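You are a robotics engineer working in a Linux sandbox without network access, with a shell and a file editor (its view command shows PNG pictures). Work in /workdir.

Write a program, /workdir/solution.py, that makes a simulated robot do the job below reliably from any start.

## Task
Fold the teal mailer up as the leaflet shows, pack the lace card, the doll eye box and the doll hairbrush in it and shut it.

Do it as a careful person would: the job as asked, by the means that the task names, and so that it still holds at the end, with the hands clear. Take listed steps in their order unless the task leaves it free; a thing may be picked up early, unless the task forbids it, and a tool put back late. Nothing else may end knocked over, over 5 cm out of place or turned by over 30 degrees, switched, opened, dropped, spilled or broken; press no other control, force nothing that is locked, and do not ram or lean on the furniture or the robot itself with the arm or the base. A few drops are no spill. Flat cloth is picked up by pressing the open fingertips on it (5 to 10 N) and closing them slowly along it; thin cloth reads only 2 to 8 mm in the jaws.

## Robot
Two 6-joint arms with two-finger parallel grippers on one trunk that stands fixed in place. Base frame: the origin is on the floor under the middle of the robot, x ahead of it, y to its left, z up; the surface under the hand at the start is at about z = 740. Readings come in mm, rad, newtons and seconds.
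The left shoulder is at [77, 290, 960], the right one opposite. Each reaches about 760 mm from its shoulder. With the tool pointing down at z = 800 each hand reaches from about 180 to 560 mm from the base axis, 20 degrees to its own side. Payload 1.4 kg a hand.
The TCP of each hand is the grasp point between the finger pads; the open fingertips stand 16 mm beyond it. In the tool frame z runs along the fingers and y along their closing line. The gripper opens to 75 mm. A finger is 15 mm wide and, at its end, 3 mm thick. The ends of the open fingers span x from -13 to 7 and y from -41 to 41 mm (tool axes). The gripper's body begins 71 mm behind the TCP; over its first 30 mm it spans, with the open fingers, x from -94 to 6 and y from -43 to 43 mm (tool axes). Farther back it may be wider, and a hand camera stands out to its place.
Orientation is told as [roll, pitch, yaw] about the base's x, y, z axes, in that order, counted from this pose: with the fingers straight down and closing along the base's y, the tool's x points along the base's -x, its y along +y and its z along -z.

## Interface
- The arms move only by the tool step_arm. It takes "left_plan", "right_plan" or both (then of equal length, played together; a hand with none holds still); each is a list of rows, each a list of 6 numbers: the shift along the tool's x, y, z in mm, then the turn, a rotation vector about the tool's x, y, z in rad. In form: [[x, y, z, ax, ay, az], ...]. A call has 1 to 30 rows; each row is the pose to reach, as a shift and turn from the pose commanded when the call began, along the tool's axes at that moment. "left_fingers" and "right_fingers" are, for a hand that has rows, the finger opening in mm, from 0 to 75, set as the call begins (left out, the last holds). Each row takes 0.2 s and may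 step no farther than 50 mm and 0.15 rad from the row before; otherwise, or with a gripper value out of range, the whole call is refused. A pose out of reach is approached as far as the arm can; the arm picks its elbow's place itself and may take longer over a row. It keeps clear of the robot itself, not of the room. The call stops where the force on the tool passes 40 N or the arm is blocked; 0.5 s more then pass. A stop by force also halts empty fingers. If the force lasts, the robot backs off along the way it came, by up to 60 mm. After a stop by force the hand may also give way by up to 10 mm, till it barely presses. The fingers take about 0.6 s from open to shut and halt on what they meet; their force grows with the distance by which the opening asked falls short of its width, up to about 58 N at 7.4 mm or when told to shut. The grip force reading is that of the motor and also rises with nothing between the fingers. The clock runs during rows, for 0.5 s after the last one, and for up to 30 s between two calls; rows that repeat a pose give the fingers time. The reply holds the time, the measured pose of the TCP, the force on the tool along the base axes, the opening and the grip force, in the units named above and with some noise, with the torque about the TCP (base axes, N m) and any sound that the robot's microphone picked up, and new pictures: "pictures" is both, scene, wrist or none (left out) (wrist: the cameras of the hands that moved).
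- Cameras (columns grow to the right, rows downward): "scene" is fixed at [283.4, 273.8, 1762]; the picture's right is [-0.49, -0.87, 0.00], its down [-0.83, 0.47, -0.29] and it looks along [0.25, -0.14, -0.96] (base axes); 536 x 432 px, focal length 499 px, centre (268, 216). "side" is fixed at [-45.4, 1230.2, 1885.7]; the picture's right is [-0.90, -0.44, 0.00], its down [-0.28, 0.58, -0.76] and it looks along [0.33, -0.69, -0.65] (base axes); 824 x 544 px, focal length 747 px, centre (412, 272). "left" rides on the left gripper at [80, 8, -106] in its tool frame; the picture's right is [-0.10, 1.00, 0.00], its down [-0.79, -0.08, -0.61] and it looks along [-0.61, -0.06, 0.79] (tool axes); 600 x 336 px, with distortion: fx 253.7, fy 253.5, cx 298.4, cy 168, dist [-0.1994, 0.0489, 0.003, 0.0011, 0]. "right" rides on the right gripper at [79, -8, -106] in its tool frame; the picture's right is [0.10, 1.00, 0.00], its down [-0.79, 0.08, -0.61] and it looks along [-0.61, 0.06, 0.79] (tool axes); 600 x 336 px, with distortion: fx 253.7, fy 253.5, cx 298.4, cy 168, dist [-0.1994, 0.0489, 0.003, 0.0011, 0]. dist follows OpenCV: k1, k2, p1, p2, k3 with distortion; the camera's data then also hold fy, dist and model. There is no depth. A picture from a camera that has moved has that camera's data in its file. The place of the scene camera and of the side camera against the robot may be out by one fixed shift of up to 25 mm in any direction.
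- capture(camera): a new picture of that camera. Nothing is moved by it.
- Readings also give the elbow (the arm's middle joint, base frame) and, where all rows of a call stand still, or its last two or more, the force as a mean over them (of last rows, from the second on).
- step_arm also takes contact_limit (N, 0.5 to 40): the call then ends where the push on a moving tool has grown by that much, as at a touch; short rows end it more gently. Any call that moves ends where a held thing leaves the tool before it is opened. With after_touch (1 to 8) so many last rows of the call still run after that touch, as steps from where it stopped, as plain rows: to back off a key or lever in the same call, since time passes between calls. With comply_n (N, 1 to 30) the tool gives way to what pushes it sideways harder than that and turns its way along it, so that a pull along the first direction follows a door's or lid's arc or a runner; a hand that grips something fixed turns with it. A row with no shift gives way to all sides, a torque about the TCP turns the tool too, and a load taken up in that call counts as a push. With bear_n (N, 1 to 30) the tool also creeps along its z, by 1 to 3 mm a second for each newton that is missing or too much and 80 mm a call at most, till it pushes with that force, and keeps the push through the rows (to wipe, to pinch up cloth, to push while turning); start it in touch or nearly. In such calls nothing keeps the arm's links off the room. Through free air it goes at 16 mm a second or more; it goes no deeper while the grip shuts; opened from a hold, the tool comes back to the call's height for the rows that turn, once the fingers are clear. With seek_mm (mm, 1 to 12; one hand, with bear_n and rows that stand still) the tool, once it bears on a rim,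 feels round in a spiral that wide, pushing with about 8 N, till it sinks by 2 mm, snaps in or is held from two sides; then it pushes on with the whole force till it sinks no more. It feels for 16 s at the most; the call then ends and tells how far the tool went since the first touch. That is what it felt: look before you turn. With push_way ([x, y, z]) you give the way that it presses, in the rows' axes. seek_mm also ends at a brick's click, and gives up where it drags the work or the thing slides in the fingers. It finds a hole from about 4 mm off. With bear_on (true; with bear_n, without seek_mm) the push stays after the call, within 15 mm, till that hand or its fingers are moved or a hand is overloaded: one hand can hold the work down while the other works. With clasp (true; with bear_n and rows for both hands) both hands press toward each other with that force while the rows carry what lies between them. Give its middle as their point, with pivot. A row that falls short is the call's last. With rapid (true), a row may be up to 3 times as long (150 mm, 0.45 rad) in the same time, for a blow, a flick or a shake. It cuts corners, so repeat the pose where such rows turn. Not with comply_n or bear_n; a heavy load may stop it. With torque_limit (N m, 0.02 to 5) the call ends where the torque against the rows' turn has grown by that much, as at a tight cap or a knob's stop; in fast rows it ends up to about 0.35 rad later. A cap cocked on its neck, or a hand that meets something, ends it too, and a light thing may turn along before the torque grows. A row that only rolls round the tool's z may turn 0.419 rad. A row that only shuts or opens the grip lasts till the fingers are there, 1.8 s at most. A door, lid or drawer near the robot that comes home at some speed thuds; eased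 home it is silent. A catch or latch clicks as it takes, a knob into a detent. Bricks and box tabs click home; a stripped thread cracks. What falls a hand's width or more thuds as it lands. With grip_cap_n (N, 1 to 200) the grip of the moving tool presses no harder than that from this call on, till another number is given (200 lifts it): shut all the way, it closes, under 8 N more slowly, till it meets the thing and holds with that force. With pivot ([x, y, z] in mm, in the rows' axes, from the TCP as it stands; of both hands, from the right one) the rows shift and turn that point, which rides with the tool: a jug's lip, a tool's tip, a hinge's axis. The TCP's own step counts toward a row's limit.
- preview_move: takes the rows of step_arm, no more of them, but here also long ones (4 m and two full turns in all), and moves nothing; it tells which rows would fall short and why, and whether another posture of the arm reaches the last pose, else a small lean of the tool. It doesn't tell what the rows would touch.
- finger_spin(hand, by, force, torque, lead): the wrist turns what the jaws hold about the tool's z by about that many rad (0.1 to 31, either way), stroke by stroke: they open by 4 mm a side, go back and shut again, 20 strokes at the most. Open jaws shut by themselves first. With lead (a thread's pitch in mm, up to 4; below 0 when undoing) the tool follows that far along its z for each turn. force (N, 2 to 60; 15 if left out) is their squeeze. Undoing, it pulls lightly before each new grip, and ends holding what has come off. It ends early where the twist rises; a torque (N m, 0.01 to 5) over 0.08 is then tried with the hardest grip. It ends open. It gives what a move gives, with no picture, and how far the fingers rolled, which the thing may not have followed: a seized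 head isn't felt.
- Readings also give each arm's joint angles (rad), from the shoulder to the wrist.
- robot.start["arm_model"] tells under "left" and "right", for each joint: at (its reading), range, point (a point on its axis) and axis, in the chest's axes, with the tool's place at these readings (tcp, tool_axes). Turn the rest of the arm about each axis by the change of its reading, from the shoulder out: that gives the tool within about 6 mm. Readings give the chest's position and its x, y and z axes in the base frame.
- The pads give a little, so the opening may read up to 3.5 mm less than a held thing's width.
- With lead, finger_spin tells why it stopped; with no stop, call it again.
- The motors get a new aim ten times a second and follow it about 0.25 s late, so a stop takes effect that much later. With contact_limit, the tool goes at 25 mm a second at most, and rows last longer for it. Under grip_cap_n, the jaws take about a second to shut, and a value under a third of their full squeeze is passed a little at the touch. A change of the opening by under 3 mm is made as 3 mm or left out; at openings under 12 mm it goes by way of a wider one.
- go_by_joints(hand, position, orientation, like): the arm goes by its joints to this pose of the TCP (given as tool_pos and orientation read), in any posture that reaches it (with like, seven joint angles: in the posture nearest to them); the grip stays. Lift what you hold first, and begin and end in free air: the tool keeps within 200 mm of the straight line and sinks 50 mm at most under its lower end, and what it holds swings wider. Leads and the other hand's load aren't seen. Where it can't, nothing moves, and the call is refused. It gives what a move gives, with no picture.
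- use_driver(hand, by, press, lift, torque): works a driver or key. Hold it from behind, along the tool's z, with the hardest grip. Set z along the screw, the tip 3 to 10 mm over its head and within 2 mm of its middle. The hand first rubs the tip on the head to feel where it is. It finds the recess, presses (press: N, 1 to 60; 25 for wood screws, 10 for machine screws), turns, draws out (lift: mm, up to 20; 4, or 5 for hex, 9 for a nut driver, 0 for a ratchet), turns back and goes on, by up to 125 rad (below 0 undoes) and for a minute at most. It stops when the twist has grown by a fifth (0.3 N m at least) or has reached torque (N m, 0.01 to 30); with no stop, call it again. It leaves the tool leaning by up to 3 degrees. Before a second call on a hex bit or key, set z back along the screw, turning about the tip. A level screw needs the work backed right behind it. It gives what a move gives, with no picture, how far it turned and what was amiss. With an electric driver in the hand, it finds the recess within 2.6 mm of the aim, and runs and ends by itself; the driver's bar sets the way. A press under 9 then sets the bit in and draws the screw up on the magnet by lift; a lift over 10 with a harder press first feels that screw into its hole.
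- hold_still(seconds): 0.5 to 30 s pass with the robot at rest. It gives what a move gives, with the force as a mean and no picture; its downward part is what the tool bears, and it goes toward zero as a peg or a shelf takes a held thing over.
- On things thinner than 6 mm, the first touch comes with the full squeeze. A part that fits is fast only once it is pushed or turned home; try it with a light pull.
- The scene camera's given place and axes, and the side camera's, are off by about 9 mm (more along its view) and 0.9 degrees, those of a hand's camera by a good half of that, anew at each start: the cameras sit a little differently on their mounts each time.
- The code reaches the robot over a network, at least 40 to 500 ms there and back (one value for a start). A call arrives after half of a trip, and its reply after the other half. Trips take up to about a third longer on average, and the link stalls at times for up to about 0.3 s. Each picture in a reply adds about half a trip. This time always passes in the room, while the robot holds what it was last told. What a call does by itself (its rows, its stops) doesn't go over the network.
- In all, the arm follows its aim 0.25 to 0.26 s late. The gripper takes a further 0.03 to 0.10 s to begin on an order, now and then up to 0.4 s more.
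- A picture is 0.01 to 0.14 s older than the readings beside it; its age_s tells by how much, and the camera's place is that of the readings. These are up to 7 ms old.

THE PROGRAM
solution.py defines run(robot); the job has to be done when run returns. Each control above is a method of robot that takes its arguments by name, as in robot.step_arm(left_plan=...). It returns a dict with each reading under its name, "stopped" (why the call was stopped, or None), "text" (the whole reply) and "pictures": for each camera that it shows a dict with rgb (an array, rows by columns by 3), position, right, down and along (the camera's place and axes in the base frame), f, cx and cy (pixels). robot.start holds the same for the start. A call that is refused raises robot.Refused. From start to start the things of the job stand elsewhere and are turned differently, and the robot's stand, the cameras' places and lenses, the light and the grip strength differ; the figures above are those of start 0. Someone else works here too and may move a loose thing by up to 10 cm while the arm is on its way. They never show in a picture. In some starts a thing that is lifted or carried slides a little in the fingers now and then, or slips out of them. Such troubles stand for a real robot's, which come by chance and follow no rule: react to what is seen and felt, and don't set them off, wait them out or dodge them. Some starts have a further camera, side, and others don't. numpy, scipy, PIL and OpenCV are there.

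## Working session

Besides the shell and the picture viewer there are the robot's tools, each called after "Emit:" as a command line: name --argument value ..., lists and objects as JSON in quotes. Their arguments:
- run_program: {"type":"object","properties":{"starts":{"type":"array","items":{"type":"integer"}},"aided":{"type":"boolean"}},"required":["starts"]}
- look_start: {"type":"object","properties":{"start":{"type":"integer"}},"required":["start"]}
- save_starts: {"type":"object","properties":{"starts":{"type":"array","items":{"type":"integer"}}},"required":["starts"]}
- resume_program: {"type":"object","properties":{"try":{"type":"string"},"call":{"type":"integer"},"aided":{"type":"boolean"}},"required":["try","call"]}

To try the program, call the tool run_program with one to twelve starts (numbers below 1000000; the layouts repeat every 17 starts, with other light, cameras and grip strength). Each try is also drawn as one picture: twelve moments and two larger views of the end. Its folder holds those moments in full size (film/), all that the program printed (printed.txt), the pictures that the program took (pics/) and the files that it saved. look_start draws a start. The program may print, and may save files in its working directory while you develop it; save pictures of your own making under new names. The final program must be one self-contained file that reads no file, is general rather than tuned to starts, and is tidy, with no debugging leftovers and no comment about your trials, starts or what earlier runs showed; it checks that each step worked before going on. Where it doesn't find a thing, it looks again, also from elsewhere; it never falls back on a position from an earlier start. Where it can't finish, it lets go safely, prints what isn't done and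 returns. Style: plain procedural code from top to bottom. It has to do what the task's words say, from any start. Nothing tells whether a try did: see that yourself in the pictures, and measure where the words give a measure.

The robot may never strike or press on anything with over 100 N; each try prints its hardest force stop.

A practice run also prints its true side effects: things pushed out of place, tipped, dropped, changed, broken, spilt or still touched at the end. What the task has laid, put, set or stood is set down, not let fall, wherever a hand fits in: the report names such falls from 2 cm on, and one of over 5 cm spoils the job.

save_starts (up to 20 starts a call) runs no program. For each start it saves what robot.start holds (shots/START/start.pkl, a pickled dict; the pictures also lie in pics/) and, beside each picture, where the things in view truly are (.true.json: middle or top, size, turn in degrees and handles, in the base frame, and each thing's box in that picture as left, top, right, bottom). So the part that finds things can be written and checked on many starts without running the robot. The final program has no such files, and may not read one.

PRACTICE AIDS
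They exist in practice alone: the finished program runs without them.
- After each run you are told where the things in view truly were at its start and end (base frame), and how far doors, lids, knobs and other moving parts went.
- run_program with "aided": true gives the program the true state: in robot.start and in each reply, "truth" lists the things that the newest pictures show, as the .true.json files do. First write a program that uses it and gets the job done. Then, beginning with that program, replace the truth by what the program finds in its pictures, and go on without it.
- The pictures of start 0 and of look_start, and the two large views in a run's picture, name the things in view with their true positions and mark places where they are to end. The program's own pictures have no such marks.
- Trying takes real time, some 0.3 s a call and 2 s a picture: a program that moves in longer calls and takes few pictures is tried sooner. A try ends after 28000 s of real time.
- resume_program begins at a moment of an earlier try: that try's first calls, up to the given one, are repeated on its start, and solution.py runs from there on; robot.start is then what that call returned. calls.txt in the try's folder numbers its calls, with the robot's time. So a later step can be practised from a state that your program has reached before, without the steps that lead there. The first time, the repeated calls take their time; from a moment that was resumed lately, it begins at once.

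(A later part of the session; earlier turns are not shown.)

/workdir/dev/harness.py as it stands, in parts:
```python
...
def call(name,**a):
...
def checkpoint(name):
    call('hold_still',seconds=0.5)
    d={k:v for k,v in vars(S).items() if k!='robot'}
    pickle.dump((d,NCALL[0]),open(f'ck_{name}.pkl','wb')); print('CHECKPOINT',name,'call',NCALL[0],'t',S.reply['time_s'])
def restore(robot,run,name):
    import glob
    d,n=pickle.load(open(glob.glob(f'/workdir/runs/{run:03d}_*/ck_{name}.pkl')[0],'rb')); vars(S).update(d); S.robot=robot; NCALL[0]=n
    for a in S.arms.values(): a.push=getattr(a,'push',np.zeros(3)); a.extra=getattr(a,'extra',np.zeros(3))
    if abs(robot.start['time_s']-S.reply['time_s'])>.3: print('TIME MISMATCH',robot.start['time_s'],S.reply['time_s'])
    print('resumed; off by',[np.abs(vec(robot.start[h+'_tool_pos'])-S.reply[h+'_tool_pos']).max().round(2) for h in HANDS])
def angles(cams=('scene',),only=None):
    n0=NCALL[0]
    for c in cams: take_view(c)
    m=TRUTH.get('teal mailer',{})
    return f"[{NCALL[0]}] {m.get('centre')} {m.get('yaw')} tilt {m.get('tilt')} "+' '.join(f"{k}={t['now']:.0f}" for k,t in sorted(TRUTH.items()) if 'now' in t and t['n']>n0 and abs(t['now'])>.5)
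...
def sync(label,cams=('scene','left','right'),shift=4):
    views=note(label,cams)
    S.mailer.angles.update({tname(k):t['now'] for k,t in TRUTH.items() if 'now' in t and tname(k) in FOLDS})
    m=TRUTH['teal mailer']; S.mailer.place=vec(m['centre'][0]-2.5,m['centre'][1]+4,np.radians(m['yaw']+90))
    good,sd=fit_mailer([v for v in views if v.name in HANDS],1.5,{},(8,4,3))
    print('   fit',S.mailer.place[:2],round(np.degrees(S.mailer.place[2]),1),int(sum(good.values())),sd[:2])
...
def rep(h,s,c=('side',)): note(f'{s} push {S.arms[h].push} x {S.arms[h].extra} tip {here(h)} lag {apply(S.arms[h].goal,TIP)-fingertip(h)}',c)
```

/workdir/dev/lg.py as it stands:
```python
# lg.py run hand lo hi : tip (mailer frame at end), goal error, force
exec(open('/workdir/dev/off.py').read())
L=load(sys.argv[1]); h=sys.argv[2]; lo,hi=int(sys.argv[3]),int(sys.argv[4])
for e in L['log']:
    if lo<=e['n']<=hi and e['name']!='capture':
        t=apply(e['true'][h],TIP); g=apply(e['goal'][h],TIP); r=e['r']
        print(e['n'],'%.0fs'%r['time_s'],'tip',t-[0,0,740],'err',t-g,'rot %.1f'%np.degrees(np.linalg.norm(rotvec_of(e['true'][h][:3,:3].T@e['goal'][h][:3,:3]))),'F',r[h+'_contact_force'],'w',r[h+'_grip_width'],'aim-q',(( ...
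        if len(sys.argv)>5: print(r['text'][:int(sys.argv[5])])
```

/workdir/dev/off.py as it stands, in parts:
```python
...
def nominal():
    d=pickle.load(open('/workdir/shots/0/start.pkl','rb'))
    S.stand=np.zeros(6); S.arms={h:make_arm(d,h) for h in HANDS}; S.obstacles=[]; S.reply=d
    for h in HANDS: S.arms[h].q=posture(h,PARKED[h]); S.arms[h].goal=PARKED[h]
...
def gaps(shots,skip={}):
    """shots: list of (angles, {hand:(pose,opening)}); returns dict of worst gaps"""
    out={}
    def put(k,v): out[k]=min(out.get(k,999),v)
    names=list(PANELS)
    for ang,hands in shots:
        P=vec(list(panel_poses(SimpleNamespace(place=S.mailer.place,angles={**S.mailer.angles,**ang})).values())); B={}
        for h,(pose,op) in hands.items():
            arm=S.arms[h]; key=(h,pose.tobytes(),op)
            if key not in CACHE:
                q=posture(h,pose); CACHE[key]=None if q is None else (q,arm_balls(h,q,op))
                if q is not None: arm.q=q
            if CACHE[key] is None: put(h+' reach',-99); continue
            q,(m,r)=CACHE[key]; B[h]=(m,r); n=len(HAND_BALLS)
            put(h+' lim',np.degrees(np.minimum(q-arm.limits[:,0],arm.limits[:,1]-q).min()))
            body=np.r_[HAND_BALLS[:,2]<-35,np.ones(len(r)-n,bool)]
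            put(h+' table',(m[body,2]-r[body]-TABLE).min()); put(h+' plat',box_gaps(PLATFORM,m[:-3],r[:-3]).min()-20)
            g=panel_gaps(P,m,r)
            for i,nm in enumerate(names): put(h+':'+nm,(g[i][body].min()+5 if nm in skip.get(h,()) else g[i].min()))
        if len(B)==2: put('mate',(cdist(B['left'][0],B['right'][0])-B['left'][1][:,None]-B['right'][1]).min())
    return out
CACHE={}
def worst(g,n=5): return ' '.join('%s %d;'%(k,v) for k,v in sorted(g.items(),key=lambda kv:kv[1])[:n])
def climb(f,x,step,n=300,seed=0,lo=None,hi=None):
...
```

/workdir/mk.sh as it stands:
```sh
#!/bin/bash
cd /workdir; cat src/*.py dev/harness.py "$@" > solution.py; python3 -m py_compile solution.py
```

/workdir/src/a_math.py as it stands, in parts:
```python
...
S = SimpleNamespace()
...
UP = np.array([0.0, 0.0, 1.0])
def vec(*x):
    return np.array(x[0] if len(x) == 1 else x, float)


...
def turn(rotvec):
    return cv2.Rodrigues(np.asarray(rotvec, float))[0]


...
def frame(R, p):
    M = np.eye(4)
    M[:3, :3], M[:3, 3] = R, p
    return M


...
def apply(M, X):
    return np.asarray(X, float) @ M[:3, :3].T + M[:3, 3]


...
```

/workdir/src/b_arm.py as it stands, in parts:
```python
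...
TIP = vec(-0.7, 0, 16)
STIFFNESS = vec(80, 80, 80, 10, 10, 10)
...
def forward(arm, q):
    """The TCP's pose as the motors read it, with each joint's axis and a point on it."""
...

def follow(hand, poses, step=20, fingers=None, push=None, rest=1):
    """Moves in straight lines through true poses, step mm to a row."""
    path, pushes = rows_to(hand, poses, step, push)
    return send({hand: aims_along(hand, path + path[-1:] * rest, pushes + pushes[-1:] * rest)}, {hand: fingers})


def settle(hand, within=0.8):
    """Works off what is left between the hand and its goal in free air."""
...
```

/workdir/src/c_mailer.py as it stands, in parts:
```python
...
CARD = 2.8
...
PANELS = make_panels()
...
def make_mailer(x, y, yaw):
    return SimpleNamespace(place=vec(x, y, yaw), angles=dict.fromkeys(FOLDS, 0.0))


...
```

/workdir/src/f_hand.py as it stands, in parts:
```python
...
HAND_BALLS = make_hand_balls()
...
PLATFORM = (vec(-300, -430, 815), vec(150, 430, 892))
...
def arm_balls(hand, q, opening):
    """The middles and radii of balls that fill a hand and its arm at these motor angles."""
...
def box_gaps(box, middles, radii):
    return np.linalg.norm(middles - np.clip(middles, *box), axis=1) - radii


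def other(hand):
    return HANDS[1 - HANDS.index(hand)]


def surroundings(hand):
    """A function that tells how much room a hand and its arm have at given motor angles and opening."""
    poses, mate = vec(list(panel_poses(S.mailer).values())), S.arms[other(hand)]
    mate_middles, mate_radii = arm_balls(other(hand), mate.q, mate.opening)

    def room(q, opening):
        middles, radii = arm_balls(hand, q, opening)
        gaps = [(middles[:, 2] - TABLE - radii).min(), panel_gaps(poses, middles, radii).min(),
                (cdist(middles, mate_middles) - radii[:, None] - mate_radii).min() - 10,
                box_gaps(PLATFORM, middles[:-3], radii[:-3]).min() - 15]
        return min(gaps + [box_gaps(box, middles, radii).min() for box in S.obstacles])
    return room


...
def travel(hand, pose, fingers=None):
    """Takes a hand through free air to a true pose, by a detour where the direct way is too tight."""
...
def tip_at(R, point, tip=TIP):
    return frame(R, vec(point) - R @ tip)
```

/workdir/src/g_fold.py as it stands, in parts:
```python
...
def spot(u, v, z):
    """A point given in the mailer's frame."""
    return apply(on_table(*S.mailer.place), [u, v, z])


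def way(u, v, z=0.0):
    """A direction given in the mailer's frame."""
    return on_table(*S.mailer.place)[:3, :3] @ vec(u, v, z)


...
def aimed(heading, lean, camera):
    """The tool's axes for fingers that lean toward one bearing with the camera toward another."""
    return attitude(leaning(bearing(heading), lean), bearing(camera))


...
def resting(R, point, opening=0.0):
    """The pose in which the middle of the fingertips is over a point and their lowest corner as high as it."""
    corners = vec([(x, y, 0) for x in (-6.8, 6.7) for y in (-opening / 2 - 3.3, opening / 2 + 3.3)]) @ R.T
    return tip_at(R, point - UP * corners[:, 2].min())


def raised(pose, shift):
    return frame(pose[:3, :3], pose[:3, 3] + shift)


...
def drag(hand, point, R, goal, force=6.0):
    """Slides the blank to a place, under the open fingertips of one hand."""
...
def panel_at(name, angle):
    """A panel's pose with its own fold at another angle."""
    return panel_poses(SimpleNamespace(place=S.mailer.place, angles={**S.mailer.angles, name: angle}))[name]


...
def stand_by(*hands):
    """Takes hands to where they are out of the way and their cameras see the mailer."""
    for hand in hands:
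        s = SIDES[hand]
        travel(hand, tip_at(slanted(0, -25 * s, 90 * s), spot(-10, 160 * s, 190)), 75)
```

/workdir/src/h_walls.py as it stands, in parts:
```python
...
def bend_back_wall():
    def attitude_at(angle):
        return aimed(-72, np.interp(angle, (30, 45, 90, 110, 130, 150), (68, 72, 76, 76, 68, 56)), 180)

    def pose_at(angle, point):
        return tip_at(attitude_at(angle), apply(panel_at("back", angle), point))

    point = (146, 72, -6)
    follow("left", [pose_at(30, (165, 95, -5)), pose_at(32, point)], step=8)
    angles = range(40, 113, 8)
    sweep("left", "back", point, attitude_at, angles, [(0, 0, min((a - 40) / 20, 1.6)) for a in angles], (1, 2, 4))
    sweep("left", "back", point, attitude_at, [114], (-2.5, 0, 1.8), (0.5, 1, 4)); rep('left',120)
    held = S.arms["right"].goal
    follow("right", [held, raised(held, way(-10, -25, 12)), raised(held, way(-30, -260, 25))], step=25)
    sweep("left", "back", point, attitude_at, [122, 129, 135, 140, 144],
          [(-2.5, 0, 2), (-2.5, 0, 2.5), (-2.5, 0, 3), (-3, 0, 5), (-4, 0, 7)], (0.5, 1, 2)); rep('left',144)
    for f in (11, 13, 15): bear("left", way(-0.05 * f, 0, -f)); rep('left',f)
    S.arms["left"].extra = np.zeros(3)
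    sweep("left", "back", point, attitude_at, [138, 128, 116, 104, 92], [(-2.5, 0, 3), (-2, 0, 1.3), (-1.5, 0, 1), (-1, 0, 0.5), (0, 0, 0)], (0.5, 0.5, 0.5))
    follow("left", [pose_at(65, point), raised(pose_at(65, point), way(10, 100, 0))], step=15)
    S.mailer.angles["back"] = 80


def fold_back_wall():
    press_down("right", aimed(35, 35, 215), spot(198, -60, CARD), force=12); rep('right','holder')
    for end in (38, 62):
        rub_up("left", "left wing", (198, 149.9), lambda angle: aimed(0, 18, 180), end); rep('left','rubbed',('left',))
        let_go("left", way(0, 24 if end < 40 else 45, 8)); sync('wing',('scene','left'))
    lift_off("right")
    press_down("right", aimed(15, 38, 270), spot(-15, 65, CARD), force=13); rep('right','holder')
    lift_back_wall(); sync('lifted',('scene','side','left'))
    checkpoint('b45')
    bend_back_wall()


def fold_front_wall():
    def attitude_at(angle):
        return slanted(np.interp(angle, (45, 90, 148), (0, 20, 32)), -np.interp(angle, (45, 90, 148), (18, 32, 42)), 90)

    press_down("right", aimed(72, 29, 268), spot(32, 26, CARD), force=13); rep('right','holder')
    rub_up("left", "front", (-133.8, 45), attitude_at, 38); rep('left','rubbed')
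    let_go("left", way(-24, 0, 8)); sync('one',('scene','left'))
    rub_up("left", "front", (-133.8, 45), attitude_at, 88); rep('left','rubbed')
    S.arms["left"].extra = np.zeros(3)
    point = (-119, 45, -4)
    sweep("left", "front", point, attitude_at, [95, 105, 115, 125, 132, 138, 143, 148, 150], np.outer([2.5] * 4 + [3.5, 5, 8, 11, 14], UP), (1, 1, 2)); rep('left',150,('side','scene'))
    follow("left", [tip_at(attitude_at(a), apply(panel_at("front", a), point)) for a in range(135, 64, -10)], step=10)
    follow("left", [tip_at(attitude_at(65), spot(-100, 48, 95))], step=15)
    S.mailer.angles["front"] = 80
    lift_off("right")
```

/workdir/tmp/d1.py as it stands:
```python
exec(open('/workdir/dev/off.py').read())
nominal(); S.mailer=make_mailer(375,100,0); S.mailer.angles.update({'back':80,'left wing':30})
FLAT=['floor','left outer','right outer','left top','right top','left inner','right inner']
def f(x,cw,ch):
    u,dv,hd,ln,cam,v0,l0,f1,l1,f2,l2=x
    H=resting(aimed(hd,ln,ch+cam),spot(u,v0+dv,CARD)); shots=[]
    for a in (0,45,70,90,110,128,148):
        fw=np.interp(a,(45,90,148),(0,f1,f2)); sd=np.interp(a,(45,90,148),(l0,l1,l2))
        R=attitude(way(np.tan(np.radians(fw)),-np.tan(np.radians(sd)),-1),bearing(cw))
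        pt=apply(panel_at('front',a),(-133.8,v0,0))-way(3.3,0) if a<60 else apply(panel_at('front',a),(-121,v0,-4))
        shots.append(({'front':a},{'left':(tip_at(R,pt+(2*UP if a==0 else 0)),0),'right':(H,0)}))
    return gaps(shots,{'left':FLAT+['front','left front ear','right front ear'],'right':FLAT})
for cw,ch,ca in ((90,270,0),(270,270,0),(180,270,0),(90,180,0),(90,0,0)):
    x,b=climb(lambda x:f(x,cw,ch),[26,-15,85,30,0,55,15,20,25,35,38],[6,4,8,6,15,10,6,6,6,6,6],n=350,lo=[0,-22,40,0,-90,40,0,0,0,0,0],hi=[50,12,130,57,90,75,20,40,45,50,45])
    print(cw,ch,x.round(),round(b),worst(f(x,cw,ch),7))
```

```bash
cd /workdir
python3 - <<'E'
s=open('src/f_hand.py').read()
s=s.replace('''def other(hand):''','''def guarded_balls(hand, aim):
    """Balls along an arm's commanded pose, as large as the robot keeps clear of its other arm."""
    M, _, points = forward(S.arms[hand], aim)
    middles = np.vstack([np.linspace(points[2], points[3], 7), np.linspace(points[3], points[4], 3)[1:],
                         np.linspace(points[5], apply(M, [-44, 0, -100]), 2)])
    return middles, np.r_[[66] * 7, [48] * 4]


def balls_gap(a, b):
    return (cdist(a[0], b[0]) - a[1][:, None] - b[1]).min()


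def other(hand):''')
s=s.replace('''    mate_middles, mate_radii = arm_balls(other(hand), mate.q, mate.opening)
''','''    mate_balls, mate_guard = arm_balls(other(hand), mate.q, mate.opening), guarded_balls(other(hand), mate.aim)
''')
s=s.replace('''                (cdist(middles, mate_middles) - radii[:, None] - mate_radii).min() - 10,
''','''                balls_gap((middles, radii), mate_balls) - 10, balls_gap(guarded_balls(hand, q), mate_guard) + 10,
''')
open('src/f_hand.py','w').write(s)
s=open('dev/off.py').read()
s=s.replace("for h,(pose,op) in hands.items():","G={}\n        for h,(pose,op,*push) in hands.items():")
s=s.replace("q,(m,r)=CACHE[key]; B[h]=(m,r); n=len(HAND_BALLS)","""q,(m,r)=CACHE[key]; B[h]=(m,r); n=len(HAND_BALLS); aim=q
            if push:
                M,ax,pt=forward(arm,q); aim=q+np.cross(ax,apply(M,TIP)-pt)@push[0]/1000/STIFFNESS
                ma,ra=arm_balls(h,aim,op); put(h+' plat aim',box_gaps(PLATFORM,ma[:-3],ra[:-3]).min()-20); put(h+' lim aim',np.degrees(np.minimum(aim-arm.limits[:,0],arm.limits[:,1]-aim).min())+5)
            G[h]=guarded_balls(h,aim)""")
s=s.replace("        if len(B)==2: put('mate'","        if len(B)==2: put('guard',balls_gap(G['left'],G['right'])+5); put('mate'")
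open('dev/off.py','w').write(s)
s=open('tmp/d1.py').read()
s=s.replace("{'left':(tip_at(R,pt+(2*UP if a==0 else 0)),0),'right':(H,0)}","{'left':(tip_at(R,pt+(2*UP if a==0 else 0)),0,way(8,0,-1) if a==0 else panel_at('front',a)[:3,2]*(13 if a>140 else 3)),'right':(H,0,-13*UP)}")
s=s.replace("((90,270,0),(270,270,0),(180,270,0),(90,180,0),(90,0,0))","((90,270,0),(270,270,0))").replace("n=350","n=500")
open('tmp/d1.py','w').write(s)
E
python3 tmp/d1.py
cat > tmp/d6.py <<'E'
exec(open('/workdir/dev/off.py').read())
nominal(); S.mailer=make_mailer(368,100,0); S.mailer.angles.update({'left wing':30})
FLAT=['floor','left outer','right outer','left top','right top','left inner','right inner']
def f(x):
    u,v,hd,ln,cam,wh,wl,wc=x
    H=resting(aimed(hd,ln,cam),spot(u,v,CARD)); shots=[]
    for a in (0,60,103):
        shots.append(({'back':a},{'left':(tip_at(aimed(-75,60,180),apply(panel_at('back',a),(182,96,5))),0,panel_at('back',a)[:3,2]*2),'right':(H,0,-13*UP)}))
    for a in (50,90,105,120):
        shots.append(({'back':a},{'left':(tip_at(aimed(wh,wl,wc),apply(panel_at('back',a),(146,72,-6))),0,panel_at('back',a)[:3,2]*2),'right':(H,0,-13*UP)}))
    return gaps(shots,{'left':FLAT+['back','lid','left wing','left back ear'],'right':FLAT})
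x0=[-15,65,15,38,270,-72,76,180]; print(worst(f(x0),8))
x,b=climb(f,x0,[6,6,8,4,15,4,4,15],n=400,lo=[-50,45,-30,0,180,-85,60,100],hi=[10,80,60,57,360,-60,85,260]); print(x.round(),b,worst(f(x),8))
E
python3 tmp/d6.py
```

```text
90 270 [ 32. -22.  77.  35.   1.  40.  20.  22.  35.  35.  45.] 7 right:front 11; right:lid 11; left lim 14; mate 16; right:right front ear 17; guard 18; right:back 19;
270 270 [ 34. -22.  68.  27.   2.  73.  20.  20.  32.  39.  41.] 9 right:front 13; right:lid 15; left lim 16; mate 19; left plat 20; right:left front ear 21; left:left front ear 22;
left:left wing -3; mate 0; right:left wing 3; left:left back ear 8; left lim 14; left table 14; left lim aim 18; right plat aim 21;
[-26.  47.  36.  36. 276. -73.  67. 181.] -3.3100247120376505 left:left wing -3; left table 14; left:left back ear 17; left lim 22; right:tuck 23; right plat aim 23; right:left wing 25; left lim aim 26;
```

```bash
cd /workdir && sed -i '/^x,b=climb/d' tmp/d6.py && echo "print(worst(f([-20,57,30,37,275,-73,72,180]),8))" >> tmp/d6.py && python3 tmp/d6.py && sed -i '/^for cw,ch/,$d' tmp/d1.py && echo "
for v0 in (50,60,70): print(worst(f([33,-20,70,28,2,v0,18,20,30,36,40],270,270),9))" >> tmp/d1.py && python3 tmp/d1.py
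python3 - <<'E'
s=open('/workdir/src/h_walls.py').read()
s=s.replace("aimed(15, 38, 270), spot(-15, 65, CARD)","aimed(30, 37, 275), spot(-20, 57, CARD)")
s=s.replace("raised(held, way(-30, -260, 25))], step=25)","raised(held, way(-30, -200, 30))], step=25)\n    stand_by(\"right\")")
s=s.replace("(0, 20, 32)), -np.interp(angle, (45, 90, 148), (18, 32, 42)), 90)","(0, 20, 36)), -np.interp(angle, (45, 90, 148), (18, 30, 40)), 270)")
s=s.replace("aimed(72, 29, 268), spot(32, 26, CARD)","aimed(70, 28, 272), spot(33, 42, CARD)").replace("(-133.8, 45)","(-133.8, 60)").replace("(-119, 45, -4)","(-119, 60, -4)").replace("spot(-100, 48, 95)","spot(-100, 65, 95)")
open('/workdir/src/h_walls.py','w').write(s)
E
cat > dev/e9.py <<'E'
def main(robot):
    restore(robot,12,'placed')
    fold_back_wall(); stand_by('left','right'); sync('back')
    checkpoint('back')
    drag('left',spot(-12,0,CARD),aimed(0,10,90),vec(382,100,0),12); stand_by('left','right'); sync('dragged')
    checkpoint('dragged')
    fold_front_wall(); stand_by('left','right'); sync('front')
    checkpoint('front')
E
./mk.sh dev/e9.py
```

```text
left:left wing -3; mate 0; right:left wing 3; left:left back ear 8; left lim 14; left table 14; left lim aim 18; right plat aim 21;
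left:left wing -3; left:left back ear 12; left table 14; left lim 17; right:left wing 17; left lim aim 21; right plat aim 22; mate 24;
left lim 10; right:front 12; left lim aim 13; right:lid 15; mate 18; left:front 18; left:left front ear 19; left plat 20; right:back 23;
right:front 12; left lim 13; right:lid 15; left lim aim 16; mate 18; left:left front ear 20; left plat 20; left:front 21; right:back 23;
right:front 12; right:lid 15; left lim 16; mate 18; left lim aim 20; left plat 20; left:left front ear 22; right:left front ear 22; right:back 23;
```

Emit:
resume_program --try "012_start5" --call 102 --aided true

```text
start 5: the program ran to its end; ended at 407 s after 171 calls; force stops 0; side effects: none; picture: runs/029_start5/film.png
truly, at the start (base frame, mm): teal mailer middle [386.0, 19.0, 741.0], turned -92.0 degrees; lace card middle [515.0, -240.0, 748.0], turned 31.0 degrees; teal mailer inside top [390.0, 19.0, 743.0], turned -92.0 degrees; doll eye box middle [673.0, -175.0, 748.0], turned -64.0 degrees; doll hairbrush middle [595.0, -211.0, 748.0], turned -94.0 degrees; teal mailer front wall middle [288.0, 23.0, 741.0], turned to 0.0 degrees (shut 90.0, open 0.0); teal mailer left front ear middle [293.0, 145.0, 741.0], turned to -0.0 degrees (shut 90.0, open 0.0); teal mailer right front ear middle [285.0, -100.0, 741.0], turned to -0.0 degrees (shut 90.0, open 0.0); teal mailer left outer wall middle [391.0, 154.0, 741.0], turned to 0.0 degrees (shut 90.0, open 0.0); teal mailer right outer wall middle [381.0, -116.0, 741.0], turned to -0.0 degrees (shut 90.0, open 0.0); teal mailer left wall top middle [392.0, 194.0, 741.0], turned to 0.0 degrees (shut 90.0, open 0.0); pinned hair strip middle [335.0, -358.0, 756.0], turned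 180.0 degrees; teal mailer back wall middle [484.0, 15.0, 741.0], turned to -0.0 degrees (shut 90.0, open 0.0); pinned hair strip middle [335.0, -646.0, 756.0], turned 0.0 degrees; teal mailer right wall top middle [379.0, -156.0, 741.0], turned to 0.0 degrees (shut 90.0, open 0.0); teal mailer left inner wall middle [393.0, 233.0, 741.0], turned to 0.0 degrees (shut 90.0, open 0.0)
truly, at the end (base frame, mm): teal mailer middle [387.0, 95.0, 741.0], turned -91.0 degrees; lace card middle [515.0, -240.0, 748.0], turned 31.0 degrees; teal mailer inside top [391.0, 95.0, 743.0], turned -91.0 degrees; doll eye box middle [673.0, -175.0, 748.0], turned -64.0 degrees; doll hairbrush middle [595.0, -211.0, 748.0], turned -94.0 degrees; teal mailer left lid wing middle [469.0, 205.0, 874.0], turned to 28.9 degrees (shut 90.0, open 0.0); teal mailer right lid wing middle [478.0, -21.0, 871.0], turned to 0.1 degrees (shut 90.0, open 0.0); teal mailer left back ear middle [462.0, 216.0, 775.0], turned to -6.9 degrees (shut 90.0, open 0.0); teal mailer right back ear middle [458.0, -28.0, 775.0], turned to -6.9 degrees (shut 90.0, open 0.0); teal mailer left wall top middle [389.0, 270.0, 742.0], turned to -0.0 degrees (shut 90.0, open 0.0); teal mailer right wall top middle [384.0, -80.0, 742.0], turned to -0.0 degrees (shut 90.0, open 0.0); teal mailer left outer wall middle [389.0, 230.0, 742.0], turned to 0.0 degrees (shut 90.0, open 0.0); teal mailer right outer wall middle [385.0, -40.0, 742.0], turned to 0.0 degrees (shut 90.0, open 0.0); teal mailer left inner wall middle [390.0, 309.0, 742.0], turned to -0.0 degrees (shut 90.0, open 0.0); teal mailer right inner wall middle [384.0, -119.0, 742.0], turned to 0.0 degrees (shut 90.0, open 0.0); teal mailer lid middle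 [480.0, 94.0, 871.0], turned to 0.5 degrees (shut 90.0, open 0.0)
truly, parts that move: teal mailer front wall turns from 90 (shut) to 0 (open) degrees: 0 at the start, 0 to 14.2 on the way, 0.7 at the end; teal mailer left front ear turns from 90 (shut) to 0 (open) degrees: -0 at the start, -0 to 0.4 on the way, 0.4 at the end; teal mailer right front ear turns from 90 (shut) to 0 (open) degrees: -0 at the start, -0 to -0 on the way, 0 at the end; teal mailer left outer wall turns from 90 (shut) to 0 (open) degrees: 0 at the start, 0 to 0.4 on the way, 0 at the end; teal mailer right outer wall turns from 90 (shut) to 0 (open) degrees: -0 at the start, -0 to 0.1 on the way, 0 at the end; teal mailer left wall top turns from 90 (shut) to 0 (open) degrees: 0 at the start, 0 to 0 on the way, -0 at the end; teal mailer back wall turns from 90 (shut) to 0 (open) degrees: -0 at the start, -0.1 to 145.7 on the way, 75.9 at the end; teal mailer right wall top turns from 90 (shut) to 0 (open) degrees: 0 at the start, -0.1 to 0 on the way, -0 at the end
tip [ 28.1  92.6 120.7] lag [ 2.9  3.4 -2.7] [161] [370.0, 97.0, 741.0] -2 t0 back=106 Lwing=33 lid=4 F [ 5  2 -1] [-1 -2 14]
lifted [165] [370.0, 97.0, 741.0] -2 t0 back=44 Lwing=29 F [-5 -1  0] [-2 -2 15]
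   fit [367.4 100.8] -1.5 121 [0.7 0.6]
CHECKPOINT b45 call 166 t 243.0
120 push [-0.5 -0.7 -1.9] x [ 0.5 -0.8 -0.7] tip [33.2 72.2 80.5] lag [ 0.7 -0.2  1.1] [179] [370.0, 97.0, 741.0] -2 t0 back=117 Lwing=29 lid=2 F [ 2 -1 -2] [-2 -1 13]
144 push [-0.5 -1.  -6.6] x [ 0.5 -1.  -1.2] tip [ 0.8 73.2 57.3] lag [-3.4 -1.1 -0.3] [187] [363.0, 97.0, 741.0] 0 t0 back=138 LBear=-4 Lwing=29 lid=2 F [ 2 -2  4] [-4 -2 -1]
11 push [ -0.5   0.  -11. ] x [ 0.5 -1.  -1.2] tip [ 1.6 75.5 49.7] lag [-0.8 -2.2  7.6] [189] [362.0, 97.0, 741.0] 1 t0 back=140 LBear=-8 Lwing=29 F [ 0 -1  9] [-4 -1 -1]
13 push [ -0.6   0.  -13. ] x [ 0.5 -1.  -1.2] tip [-0.3 76.  46.2] lag [ 1.9 -0.5  3.5] [191] [362.0, 97.0, 741.0] 1 t0 back=143 LBear=-14 Lwing=29 F [-1  0 15] [-4 -2 -2]
15 push [ -0.7   0.  -15. ] x [ 0.5 -1.  -1.2] tip [-2.1 76.1 43. ] lag [ 1.8 -0.2  3.2] [193] [362.0, 97.0, 741.0] 1 t0 back=146 LBear=-20 Lwing=29 F [ 2 -2 15] [-4 -1 -1]
back [205] [355.0, 94.0, 741.0] 3 t0 LBear=-7 Lwing=29 RBear=-7 F [4 2 1] [ 2 -1  1]
   fit [350.9  97.4] 3.0 393 [0.5 0.5]
CHECKPOINT back call 206 t 300.3
dragged [217] [378.0, 96.0, 741.0] 1 t0 LBear=-7 Lwing=29 RBear=-7 F [-3 -2 -2] [-4 -2 -2]
   fit [374.8  99.5] 1.5 385 [0.5 0.5]
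CHECKPOINT dragged call 218 t 328.1
holder push [ -0.  -0. -13.] x [0. 0. 0.] tip [28.9 39.   1.6] lag [4.1 3.1 4.7] [222] [378.0, 96.0, 741.0] 1 t0 back=79 LBear=-7 Lwing=29 RBear=-7 F [-3 -1 -1] [-3 -3 15]
rubbed push [ 5.8  0.1 -5.6] x [ 0.  -0.4 -2.5] tip [-87.3  62.8  50. ] lag [-35.2  -3.7  -3.5] [233] [385.0, 95.0, 741.0] 0 t0 back=76 LBear=-7 Lwing=29 RBear=-7 F [-2 -1 -4] [-1  0 14]
one [236] [385.0, 95.0, 741.0] 0 t0 back=76 LBear=-7 Lwing=29 RBear=-7 F [ 4  1 -1] [ 1  1 14]
   fit [381.7  98.5] -0.3 79 [0.6 0.8]
rubbed push [ 1. -1. -8.] x [ 0.  -1.  -0.1] tip [-84.8  72.9  58.4] lag [ 16.  -12.9  19.4] [253] [387.0, 95.0, 741.0] -1 t0 back=76 LBear=-7 Lwing=29 RBear=-7 F [ 0 -1  1] [ 0 -1 14]
150 push [  6.6  -1.  -10. ] x [-1. -1. -2.] tip [-8.3 80.5 14.3] lag [ -6.2 -20.5  20.5] [264] [387.0, 95.0, 741.0] -1 t0 back=76 LBear=-7 Lwing=29 RBear=-7 F [-1  0 -2] [ 0  0 13]
front [272] [387.0, 95.0, 741.0] -1 t0 LBear=-7 Lwing=29 RBear=-7 F [-2  0  0] [3 3 1]
   fit [383.5  98.5] -0.7 390 [0.5 0.5]
CHECKPOINT front call 273 t 407.1
real 130 cpu 8
```

```bash
cd /workdir && python3 dev/lg.py 29 left 223 233; python3 dev/lg.py 29 right 223 233 | cut -c1-150; python3 dev/lg.py 26 left 106 115; python3 dev/lg.py 26 right 106 115 | cut -c1-150
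```

```text
223 344s tip [254.1 171.4 138. ] err [ 28.9  15.8 107.9] rot 0.9 F [0.3, 2.5, 2.8] w 0.0 aim-q [ 4 12  9 -9 11  5] 
224 346s tip [222.1 156.8  28.1] err [-3.1  1.2 -2. ] rot 0.7 F [-0.1, 1.1, 3.3] w 0.0 aim-q [ 2 11  4 -6  4  1] 
225 348s tip [221.6 156.4   8.4] err [-4.5  0.8 -0.7] rot 0.5 F [0.9, -1.9, 2.9] w 0.0 aim-q [-6 16  2 -9 -7 -3] 
226 351s tip [242.2 157.6   0.6] err [ 6.1  1.8 -1.5] rot 1.0 F [-6.9, -1.1, 3.1] w 0.0 aim-q [ -14  -11  -42 -154   37   26] 
227 352s tip [246.  156.7  11.6] err [9.5 0.8 1.6] rot 1.9 F [-1.2, 0.2, -3.9] w 0.0 aim-q [  -2  -28  -28 -155   16   28] 
228 353s tip [248.8 157.7  18.1] err [11.1  1.8  0.2] rot 2.6 F [-6.3, 1.5, -6.6] w 0.0 aim-q [ -10  -27  -53 -136   10   10] 
229 353s tip [251.  159.2  24.6] err [11.2  3.2 -0.9] rot 2.8 F [-6.9, -0.4, -5.2] w 0.0 aim-q [ -17  -28  -49 -135    4   15] 
230 354s tip [303.9 149.9  54.5] err [61.3 -6.2 21.6] rot 12.4 F [1.3, -0.6, -1.8] w 0.0 aim-q [ -4   1   1 -24   3   8] 
231 355s tip [288.8 158.6  44.5] err [42.5  2.5  4.6] rot 9.0 F [-0.3, 0.5, 0.8] w 0.0 aim-q [ 2 10  6  8  4  3] 
232 356s tip [285.9 160.   50. ] err [35.2  3.7  3.5] rot 8.0 F [-1.6, -0.7, -3.8] w 0.0 aim-q [  0  -4 -18  10   7  -6] 
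223 344s tip [402.7 139.4   1.7] err [-4.  -2.9 -4.6] rot 1.0 F [-1.1, -1.7, 14.3] w 0.0 aim-q [ -4 101  56 107   5  17] 
224 346s tip [402.7 139.4   1.7] err [-4.  -2.9 -4.6] rot 1.0 F [-1.9, -1.5, 14.9] w 0.0 aim-q [ -4 101  56 107   5  17] 
225 348s tip [402.7 139.4   1.8] err [-4.  -2.9 -4.5] rot 1.0 F [-1.5, -1.6, 14.6] w 0.0 aim-q [ -4 101  56 107   5  17] 
226 351s tip [404.3 139.1   1.5] err [-2.4 -3.3 -4.8] rot 0.8 F [-1.7, -0.9, 13.3] w 0.0 aim-q [ -3  99  57 109   1  17] 
227 352s tip [406.9 137.8   1.7] err [ 0.2 -4.5 -4.6] rot 1.0 F [-0.1, 2.3, 13.7] w 0.0 aim-q [ -2  99  58 111  -7  18] 
228 353s tip [408.2 137.7   1.8] err [ 1.5 -4.7 -4.5] rot 1.1 F [0.4, 1.1, 15.1] w 0.0 aim-q [ -1  98  59 113  -9  18] 
229 353s tip [409.3 137.8   2.3] err [ 2.6 -4.5 -4. ] rot 1.1 F [0.0, -0.9, 15.9] w 0.0 aim-q [ -1  99  57 117 -10  17] 
230 354s tip [410.  137.    1.8] err [ 3.3 -5.4 -4.5] rot 1.1 F [-1.1, -0.3, 12.7] w 0.0 aim-q [  0  99  56 119 -11  18] 
231 355s tip [410.  137.    1.7] err [ 3.3 -5.4 -4.6] rot 1.1 F [0.1, 0.3, 14.2] w 0.0 aim-q [  0  98  56 119 -11  18] 
232 356s tip [409.7 137.2   1.7] err [ 3.  -5.1 -4.7] rot 1.1 F [-0.9, 0.0, 13.8] w 0.0 aim-q [  0  98  56 119 -11  18] 
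106 173s tip [217.3 152.   28. ] err [-0.9  0.3  0. ] rot 0.2 F [1.2, -1.5, -1.0] w 0.0 aim-q [  4 -12   8  -9  -4  -6] 
107 174s tip [217.2 154.2   5.8] err [-2.   2.5 -1.2] rot 0.7 F [-0.1, -0.9, 2.0] w 0.0 aim-q [ -4   9   8 -13   7  -4] 
108 178s tip [236.1 153.   -1.1] err [ 6.8  1.5 -1.1] rot 1.6 F [-7.2, 1.6, 0.7] w 0.0 aim-q [ -14   -4  -36 -118   86  -30] 
109 178s tip [239.2 149.4   9.2] err [ 9.7 -2.1  1.2] rot 2.3 F [-4.4, 2.3, -4.1] w 0.0 aim-q [  -3  -27  -40 -104   75  -17] 
110 179s tip [241.6 147.5  15.7] err [10.9 -4.  -0.1] rot 2.6 F [-6.4, 0.6, -5.7] w 0.0 aim-q [-17 -30 -38 -97  71 -27] 
111 180s tip [244.4 146.7  22.7] err [11.7 -4.7 -0.9] rot 2.6 F [-6.1, 0.8, -5.1] w 0.0 aim-q [-14 -31 -35 -96  73 -32] 
112 181s tip [247.2 146.4  29.5] err [11.6 -5.  -1.5] rot 2.7 F [-4.4, -1.6, -5.0] w 0.0 aim-q [-14 -29 -37 -90  72 -23] 
113 182s tip [250.7 146.4  36.2] err [11.5 -4.9 -1.8] rot 2.9 F [-6.2, 0.2, -4.3] w 0.0 aim-q [-14 -22 -41 -83  71 -33] 
114 182s tip [254.6 146.6  42.3] err [10.9 -4.7 -2.4] rot 2.5 F [-7.2, 0.8, -2.5] w 0.0 aim-q [-15 -26 -34 -88  67 -33] 
106 173s tip [370.8 145.3   0.4] err [ 0.5 -1.1 -5.8] rot 0.9 F [-3.5, -1.6, 13.0] w 0.0 aim-q [ -4  89  30  -3 166 -36] 
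107 174s tip [370.8 145.4   0.4] err [ 0.5 -1.1 -5.8] rot 0.8 F [-2.4, -1.0, 13.6] w 0.0 aim-q [ -4  89  29  -2 167 -35] 
108 178s tip [373.4 145.1   0.4] err [ 3.1 -1.3 -5.8] rot 1.2 F [-3.5, -2.1, 13.5] w 0.0 aim-q [ -2  91  25   6 164 -36] 
109 178s tip [376.1 144.2   0.1] err [ 5.8 -2.3 -6.1] rot 1.3 F [-2.8, -3.1, 13.3] w 0.0 aim-q [  0  89  28   9 165 -37] 
110 179s tip [377.2 143.6   0.4] err [ 6.9 -2.8 -5.9] rot 1.4 F [-2.4, -2.1, 13.1] w 0.0 aim-q [  1  87  33   6 165 -34] 
111 180s tip [378.8 143.3   0.4] err [ 8.5 -3.2 -5.9] rot 1.5 F [-2.9, -3.2, 13.0] w 0.0 aim-q [  2  84  39   4 164 -35] 
112 181s tip [378.9 143.2   0.4] err [ 8.6 -3.2 -5.9] rot 1.5 F [-2.8, -3.0, 12.9] w 0.0 aim-q [  3  84  41   3 164 -35] 
113 182s tip [379.1 143.3   0.4] err [ 8.9 -3.2 -5.9] rot 1.6 F [-2.7, -3.0, 14.4] w 0.0 aim-q [  3  85  38   6 164 -34] 
114 182s tip [379.2 143.3   0.4] err [ 9.  -3.2 -5.9] rot 1.6 F [-2.2, -3.7, 13.2] w 0.0 aim-q [  3  85  40   5 164 -34] 
```

```bash
cd /workdir && python3 - <<'E'
s=open('src/b_arm.py').read()
s=s.replace("def follow(hand, poses, step=20, fingers=None, push=None, rest=1):","def follow(hand, poses, step=20, fingers=None, push=None, rest=1, **options):")
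s=s.replace("pushes + pushes[-1:] * rest)}, {hand: fingers})","pushes + pushes[-1:] * rest)}, {hand: fingers}, **options)")
open('src/b_arm.py','w').write(s)
s=open('src/g_fold.py').read()
s+='''

def turned(pose, point, rotation):
    """A pose turned about a point by a rotation vector."""
    R = turn(rotation)
    return frame(R, point - R @ point) @ pose


def pinch_poses(name, point, R, span, angles):
    """Poses of a hand with one fingertip beside a flap's edge and the other on its crease, as it tilts about that."""
    axis = way(*PANELS[name].axis)
    out = np.cross(UP, axis)
    middle = spot(*point, 0) - out * (span / 2 - 2.5)
    start = turned(resting(R, middle, span + 5), middle + out * span / 2, -axis * CARD / span)
    return [turned(start, middle - out * (span / 2 + 3) + CARD * UP, axis * np.radians(angle)) for angle in angles]


def pinch_up(hand, name, point, R, end, span):
    poses = pinch_poses(name, point, R, span, np.r_[0, 1.5, np.linspace(6, end, 8)])
    travel(hand, raised(poses[0], 28 * UP), span + 5)
    follow(hand, [raised(poses[0], 6 * UP)], step=8)
    settle(hand)
    follow(hand, poses[:1] + poses[1:2], step=2, push=[0 * UP, -14 * UP]); rep(hand,'pressed',(hand,))
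    follow(hand, poses[1:2], push=-14 * UP, fingers=0, rest=8, grip_cap_n=6); rep(hand,'w%s'%S.reply[hand+'_grip_width'],(hand,))
    follow(hand, poses[2:5], step=14, push=-11 * UP); rep(hand,'w%s'%S.reply[hand+'_grip_width'],(hand,))
    follow(hand, poses[5:], step=14, push=-11 * UP); rep(hand,'w%s'%S.reply[hand+'_grip_width'],(hand,'scene'))
    back = pinch_poses(name, point, R, span, [0.4 * end])[0]
    follow(hand, [back], step=14, push=-8 * UP)
    follow(hand, [back], fingers=75, rest=2, grip_cap_n=200)
    follow(hand, [raised(back, -30 * back[:3, 2])], step=12)
'''
open('src/g_fold.py','w').write(s)
E
cat > tmp/d7.py <<'E'
exec(open('/workdir/dev/off.py').read())
nominal(); S.mailer=make_mailer(368,100,0)
def t(h,name,point,R,span,ends):
    for a in ends:
        P=pinch_poses(name,point,R,span,[a])[0]
        print(h,name,a,worst(gaps([({name:a},{h:(P,span,-12*UP)})],{h:list(PANELS)}),3), np.degrees(S.arms[h].q).round())
for c in (90,270): t('left','front',(-133.8,50),aimed(0,0,c),70,(0,40,55))
for ln in (18,25): t('left','left wing',(205,149.9),aimed(0,ln,180),64,(0,45,60))
t('left','left inner',(0,248.2),aimed(0,0,180),70,(0,45,60))
t('right','right inner',(0,-248.2),aimed(0,0,180),70,(0,45,60))
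t('right','right wing',(205,-149.9),aimed(0,25,180),64,(0,45,60))
E
python3 tmp/d7.py
```

```text
left front 0 left plat aim 29; left plat 38; left lim 41; [ 44.  24. 133.  21.  92. -46.]
left front 40 left lim 16; left lim aim 32; left table 36; [ 31.  50.  92.  72.  72. -65.]
left front 55 left reach -99; [ 31.  50.  92.  72.  72. -65.]
left front 0 left lim 0; left lim aim 5; left plat aim 21; [ 28.  16. 146.  15.  91. 118.]
left front 40 left lim 13; left lim aim 16; left table 36; [ 18.  45. 103.  69.  79. 105.]
left front 55 left lim 0; left lim aim 17; left table 24; [ 16.  59.  84.  88.  77. 100.]
left left wing 0 left table 49; left lim 52; left:left wing 53; [ 8. 58. 66. 36. 90.  9.]
left left wing 45 left reach -99; [ 8. 58. 66. 36. 90.  9.]
left left wing 60 left reach -99; [ 8. 58. 66. 36. 90.  9.]
left left wing 0 left table 47; left:left wing 51; left:lid 53; [ 9. 52. 80. 21. 91.  9.]
left left wing 45 left table 31; left:lid 33; left lim 40; [ 24.  69.  52.  47. 137.  10.]
left left wing 60 left lim 11; left lim aim 17; left table 18; [ 28.  91.  13.  73. 151.  13.]
left left inner 0 left table 50; left:left inner 54; left:left top 55; [ -4.  35. 113.  32.  88.  -4.]
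left left inner 45 left table 33; left:left outer 35; left lim 38; [ 19.  45. 101.  50. 130.  25.]
left left inner 60 left table 19; left lim 21; left:left outer 22; [ 24.  56.  90.  66. 141.  40.]
right right inner 0 right table 50; right lim 51; right:right inner 54; [ 27.  41. 100.  36.  88.  27.]
right right inner 45 right reach -99; [ 27.  41. 100.  36.  88.  27.]
right right inner 60 right reach -99; [ 27.  41. 100.  36.  88.  27.]
right right wing 0 right lim 40; right lim aim 46; right table 47; [ 30.  71.  42.  42. 100.  28.]
right right wing 45 right reach -99; [ 30.  71.  42.  42. 100.  28.]
right right wing 60 right reach -99; [ 30.  71.  42.  42. 100.  28.]
```

```bash
cd /workdir && cat > dev/e10.py <<'E'
def main(robot):
    restore(robot,12,'placed')
    pinch_up('left','front',(-133.8,50),aimed(0,0,90),40,70); stand_by('left'); sync('front',('left',))
    pinch_up('left','left wing',(205,149.9),aimed(0,25,180),52,64); stand_by('left'); sync('wing',('left','scene'))
    pinch_up('left','left inner',(0,248.2),aimed(0,0,180),55,70); stand_by('left'); sync('inner',('left','scene'))
E
./mk.sh dev/e10.py
```

```text
(no output)
```

Emit:
resume_program --try "012_start5" --call 102 --aided true

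```text
start 5: the program ran to its end; ended at 245 s after 62 calls; force stops 0; side effects: none; picture: runs/030_start5/film.png
truly, at the start (base frame, mm): teal mailer middle [386.0, 19.0, 741.0], turned -92.0 degrees; lace card middle [515.0, -240.0, 748.0], turned 31.0 degrees; teal mailer inside top [390.0, 19.0, 743.0], turned -92.0 degrees; doll eye box middle [673.0, -175.0, 748.0], turned -64.0 degrees; doll hairbrush middle [595.0, -211.0, 748.0], turned -94.0 degrees; teal mailer front wall middle [288.0, 23.0, 741.0], turned to 0.0 degrees (shut 90.0, open 0.0); teal mailer left front ear middle [293.0, 145.0, 741.0], turned to -0.0 degrees (shut 90.0, open 0.0); teal mailer right front ear middle [285.0, -100.0, 741.0], turned to -0.0 degrees (shut 90.0, open 0.0); teal mailer left outer wall middle [391.0, 154.0, 741.0], turned to 0.0 degrees (shut 90.0, open 0.0); teal mailer right outer wall middle [381.0, -116.0, 741.0], turned to -0.0 degrees (shut 90.0, open 0.0); teal mailer left wall top middle [392.0, 194.0, 741.0], turned to 0.0 degrees (shut 90.0, open 0.0); pinned hair strip middle [335.0, -358.0, 756.0], turned 180.0 degrees; teal mailer back wall middle [484.0, 15.0, 741.0], turned to -0.0 degrees (shut 90.0, open 0.0); pinned hair strip middle [335.0, -646.0, 756.0], turned 0.0 degrees; teal mailer right wall top middle [379.0, -156.0, 741.0], turned to 0.0 degrees (shut 90.0, open 0.0); teal mailer left inner wall middle [393.0, 233.0, 741.0], turned to 0.0 degrees (shut 90.0, open 0.0)
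truly, at the end (base frame, mm): teal mailer middle [369.0, 96.0, 742.0], turned -91.0 degrees; lace card middle [515.0, -240.0, 748.0], turned 31.0 degrees; teal mailer inside top [373.0, 96.0, 743.0], turned -91.0 degrees; doll eye box middle [673.0, -175.0, 748.0], turned -64.0 degrees; doll hairbrush middle [595.0, -211.0, 748.0], turned -94.0 degrees; teal mailer left inner wall middle [373.0, 309.0, 751.0], turned to 16.1 degrees (shut 90.0, open 0.0); teal mailer left wall top middle [372.0, 271.0, 742.0], turned to -1.5 degrees (shut 90.0, open 0.0); teal mailer left outer wall middle [371.0, 231.0, 742.0], turned to 0.1 degrees (shut 90.0, open 0.0); teal mailer left front ear middle [275.0, 220.0, 749.0], turned to 0.0 degrees (shut 90.0, open 0.0); teal mailer left back ear middle [468.0, 217.0, 742.0], turned to 0.2 degrees (shut 90.0, open 0.0); teal mailer front wall middle [272.0, 98.0, 749.0], turned to 12.6 degrees (shut 90.0, open 0.0); teal mailer back wall middle [467.0, 94.0, 742.0], turned to -0.0 degrees (shut 90.0, open 0.0); teal mailer left lid wing middle [566.0, 206.0, 750.0], turned to 18.0 degrees (shut 90.0, open 0.0); pinned hair strip middle [335.0, -358.0, 756.0], turned 180.0 degrees; pinned hair strip middle [391.0, -358.0, 756.0], turned -180.0 degrees; teal mailer lid middle [564.0, 93.0, 742.0], turned to 0.0 degrees (shut 90.0, open 0.0)
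truly, parts that move: teal mailer front wall turns from 90 (shut) to 0 (open) degrees: 0 at the start, 0 to 38.4 on the way, 12.6 at the end; teal mailer left front ear turns from 90 (shut) to 0 (open) degrees: -0 at the start, -0 to 0.1 on the way, 0 at the end; teal mailer right front ear turns from 90 (shut) to 0 (open) degrees: -0 at the start, -0 to -0 on the way, 0 at the end; teal mailer left outer wall turns from 90 (shut) to 0 (open) degrees: 0 at the start, -0.1 to 0.1 on the way, 0.1 at the end; teal mailer right outer wall turns from 90 (shut) to 0 (open) degrees: -0 at the start, -0 to 0.1 on the way, 0.1 at the end; teal mailer left wall top turns from 90 (shut) to 0 (open) degrees: 0 at the start, -1.9 to 4.7 on the way, -1.5 at the end; teal mailer back wall turns from 90 (shut) to 0 (open) degrees: -0 at the start, -0.1 to -0 on the way, -0 at the end; teal mailer right wall top turns from 90 (shut) to 0 (open) degrees: 0 at the start, -0.1 to 0 on the way, -0.1 at the end
resumed; off by [np.float64(0.1), np.float64(0.1)]
pressed push [ -0.  -0. -14.] x [0. 0. 0.] tip [-102.1   50.3    1.5] lag [ 0.8 -0.3  0.9] [110] [370.0, 98.0, 742.0] -1 t0  F [-4  2 15] [ 1  0 -1]
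w66.7 push [ -0.  -0. -14.] x [0. 0. 0.] tip [-100.1   50.     1.5] lag [-1.2  0.   0.9] [112] [369.0, 98.0, 742.0] -1 t0  F [ 0 -3 10] [ 0  0 -1]
w66.6 push [ -0.  -0. -11.] x [0. 0. 0.] tip [-98.2  50.1  10.5] lag [-2.  -0.   1.3] [114] [369.0, 98.0, 741.0] -1 t0 front=14 F [-5  1 11] [ 1 -1  0]
w66.6 push [ -0.  -0. -11.] x [0. 0. 0.] tip [-89.5  49.6  23.8] lag [-3.9  0.4  2.4] [117] [369.0, 98.0, 741.0] -1 t0 front=38 F [-6  1 13] [0 0 0]
front [122] [369.0, 98.0, 742.0] -1 t0 front=13 F [ 1 -1 -2] [2 1 0]
   fit [365.9 101.7] -0.8 254 [0.8 0.7]
pressed push [ -0.  -0. -14.] x [0. 0. 0.] tip [201.5 122.5   1.3] lag [ 3.5 -2.   3.8] [130] [369.0, 98.0, 742.0] -1 t0  F [-2  2 14] [ 0  0 -1]
w58.9 push [ -0.  -0. -14.] x [0. 0. 0.] tip [201.6 121.3   1.6] lag [ 3.4 -0.9  3.5] [132] [369.0, 97.0, 742.0] -1 t0  F [ 3  0 12] [1 0 0]
w58.7 push [ -0.  -0. -11.] x [0. 0. 0.] tip [202.7 118.1  11.6] lag [2.3 0.1 4.1] [134] [369.0, 97.0, 742.0] -1 t0 Lwing=17 F [-4  2 11] [0 0 0]
w58.6 push [ -0.  -0. -11.] x [0. 0. 0.] tip [203.7 104.5  25.9] lag [1.3 1.4 5.5] [137] [369.0, 97.0, 742.0] -1 t0 Lwing=50 F [-7  6 12] [0 0 0]
wing [143] [369.0, 97.0, 742.0] -1 t0 front=13 Lwing=18 F [3 0 1] [ 0  0 -1]
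   fit [365.4 101.3] -0.8 255 [0.8 0.7]
pressed push [ -0.  -0. -14.] x [0. 0. 0.] tip [  0.3 215.4   1.4] lag [-0.3  0.4  1. ] [151] [369.0, 97.0, 742.0] -1 t0 front=13 Lwing=18 F [ 3  2 13] [ 0  0 -1]
w69.8 push [ -0.  -0. -14.] x [0. 0. 0.] tip [  0.1 213.9   0.9] lag [-0.   1.8  1.5] [153] [369.0, 97.0, 742.0] -1 t0 front=13 Lwing=18 F [-2  1 13] [0 0 1]
w69.4 push [ -0.  -0. -11.] x [0. 0. 0.] tip [  0.  211.1  12.8] lag [0.  2.8 1.7] [155] [369.0, 97.0, 742.0] -1 t0 front=13 Linner=14 Ltop=5 Lwing=18 F [-3  3 12] [ 1  0 -1]
w64.3 push [ -0.  -0. -11.] x [0. 0. 0.] tip [  0.1 197.2  30.2] lag [-0.   3.4  2.9] [158] [369.0, 96.0, 742.0] -1 t0 front=13 Linner=49 Ltop=4 Lwing=18 F [-3  4 12] [ 1 -1  0]
inner [164] [369.0, 96.0, 742.0] -1 t0 front=13 Linner=16 Lwing=18 F [ 0  0 -2] [1 0 0]
   fit [365.7 100. ] -0.7 257 [0.8 0.7]
real 41 cpu 2
```

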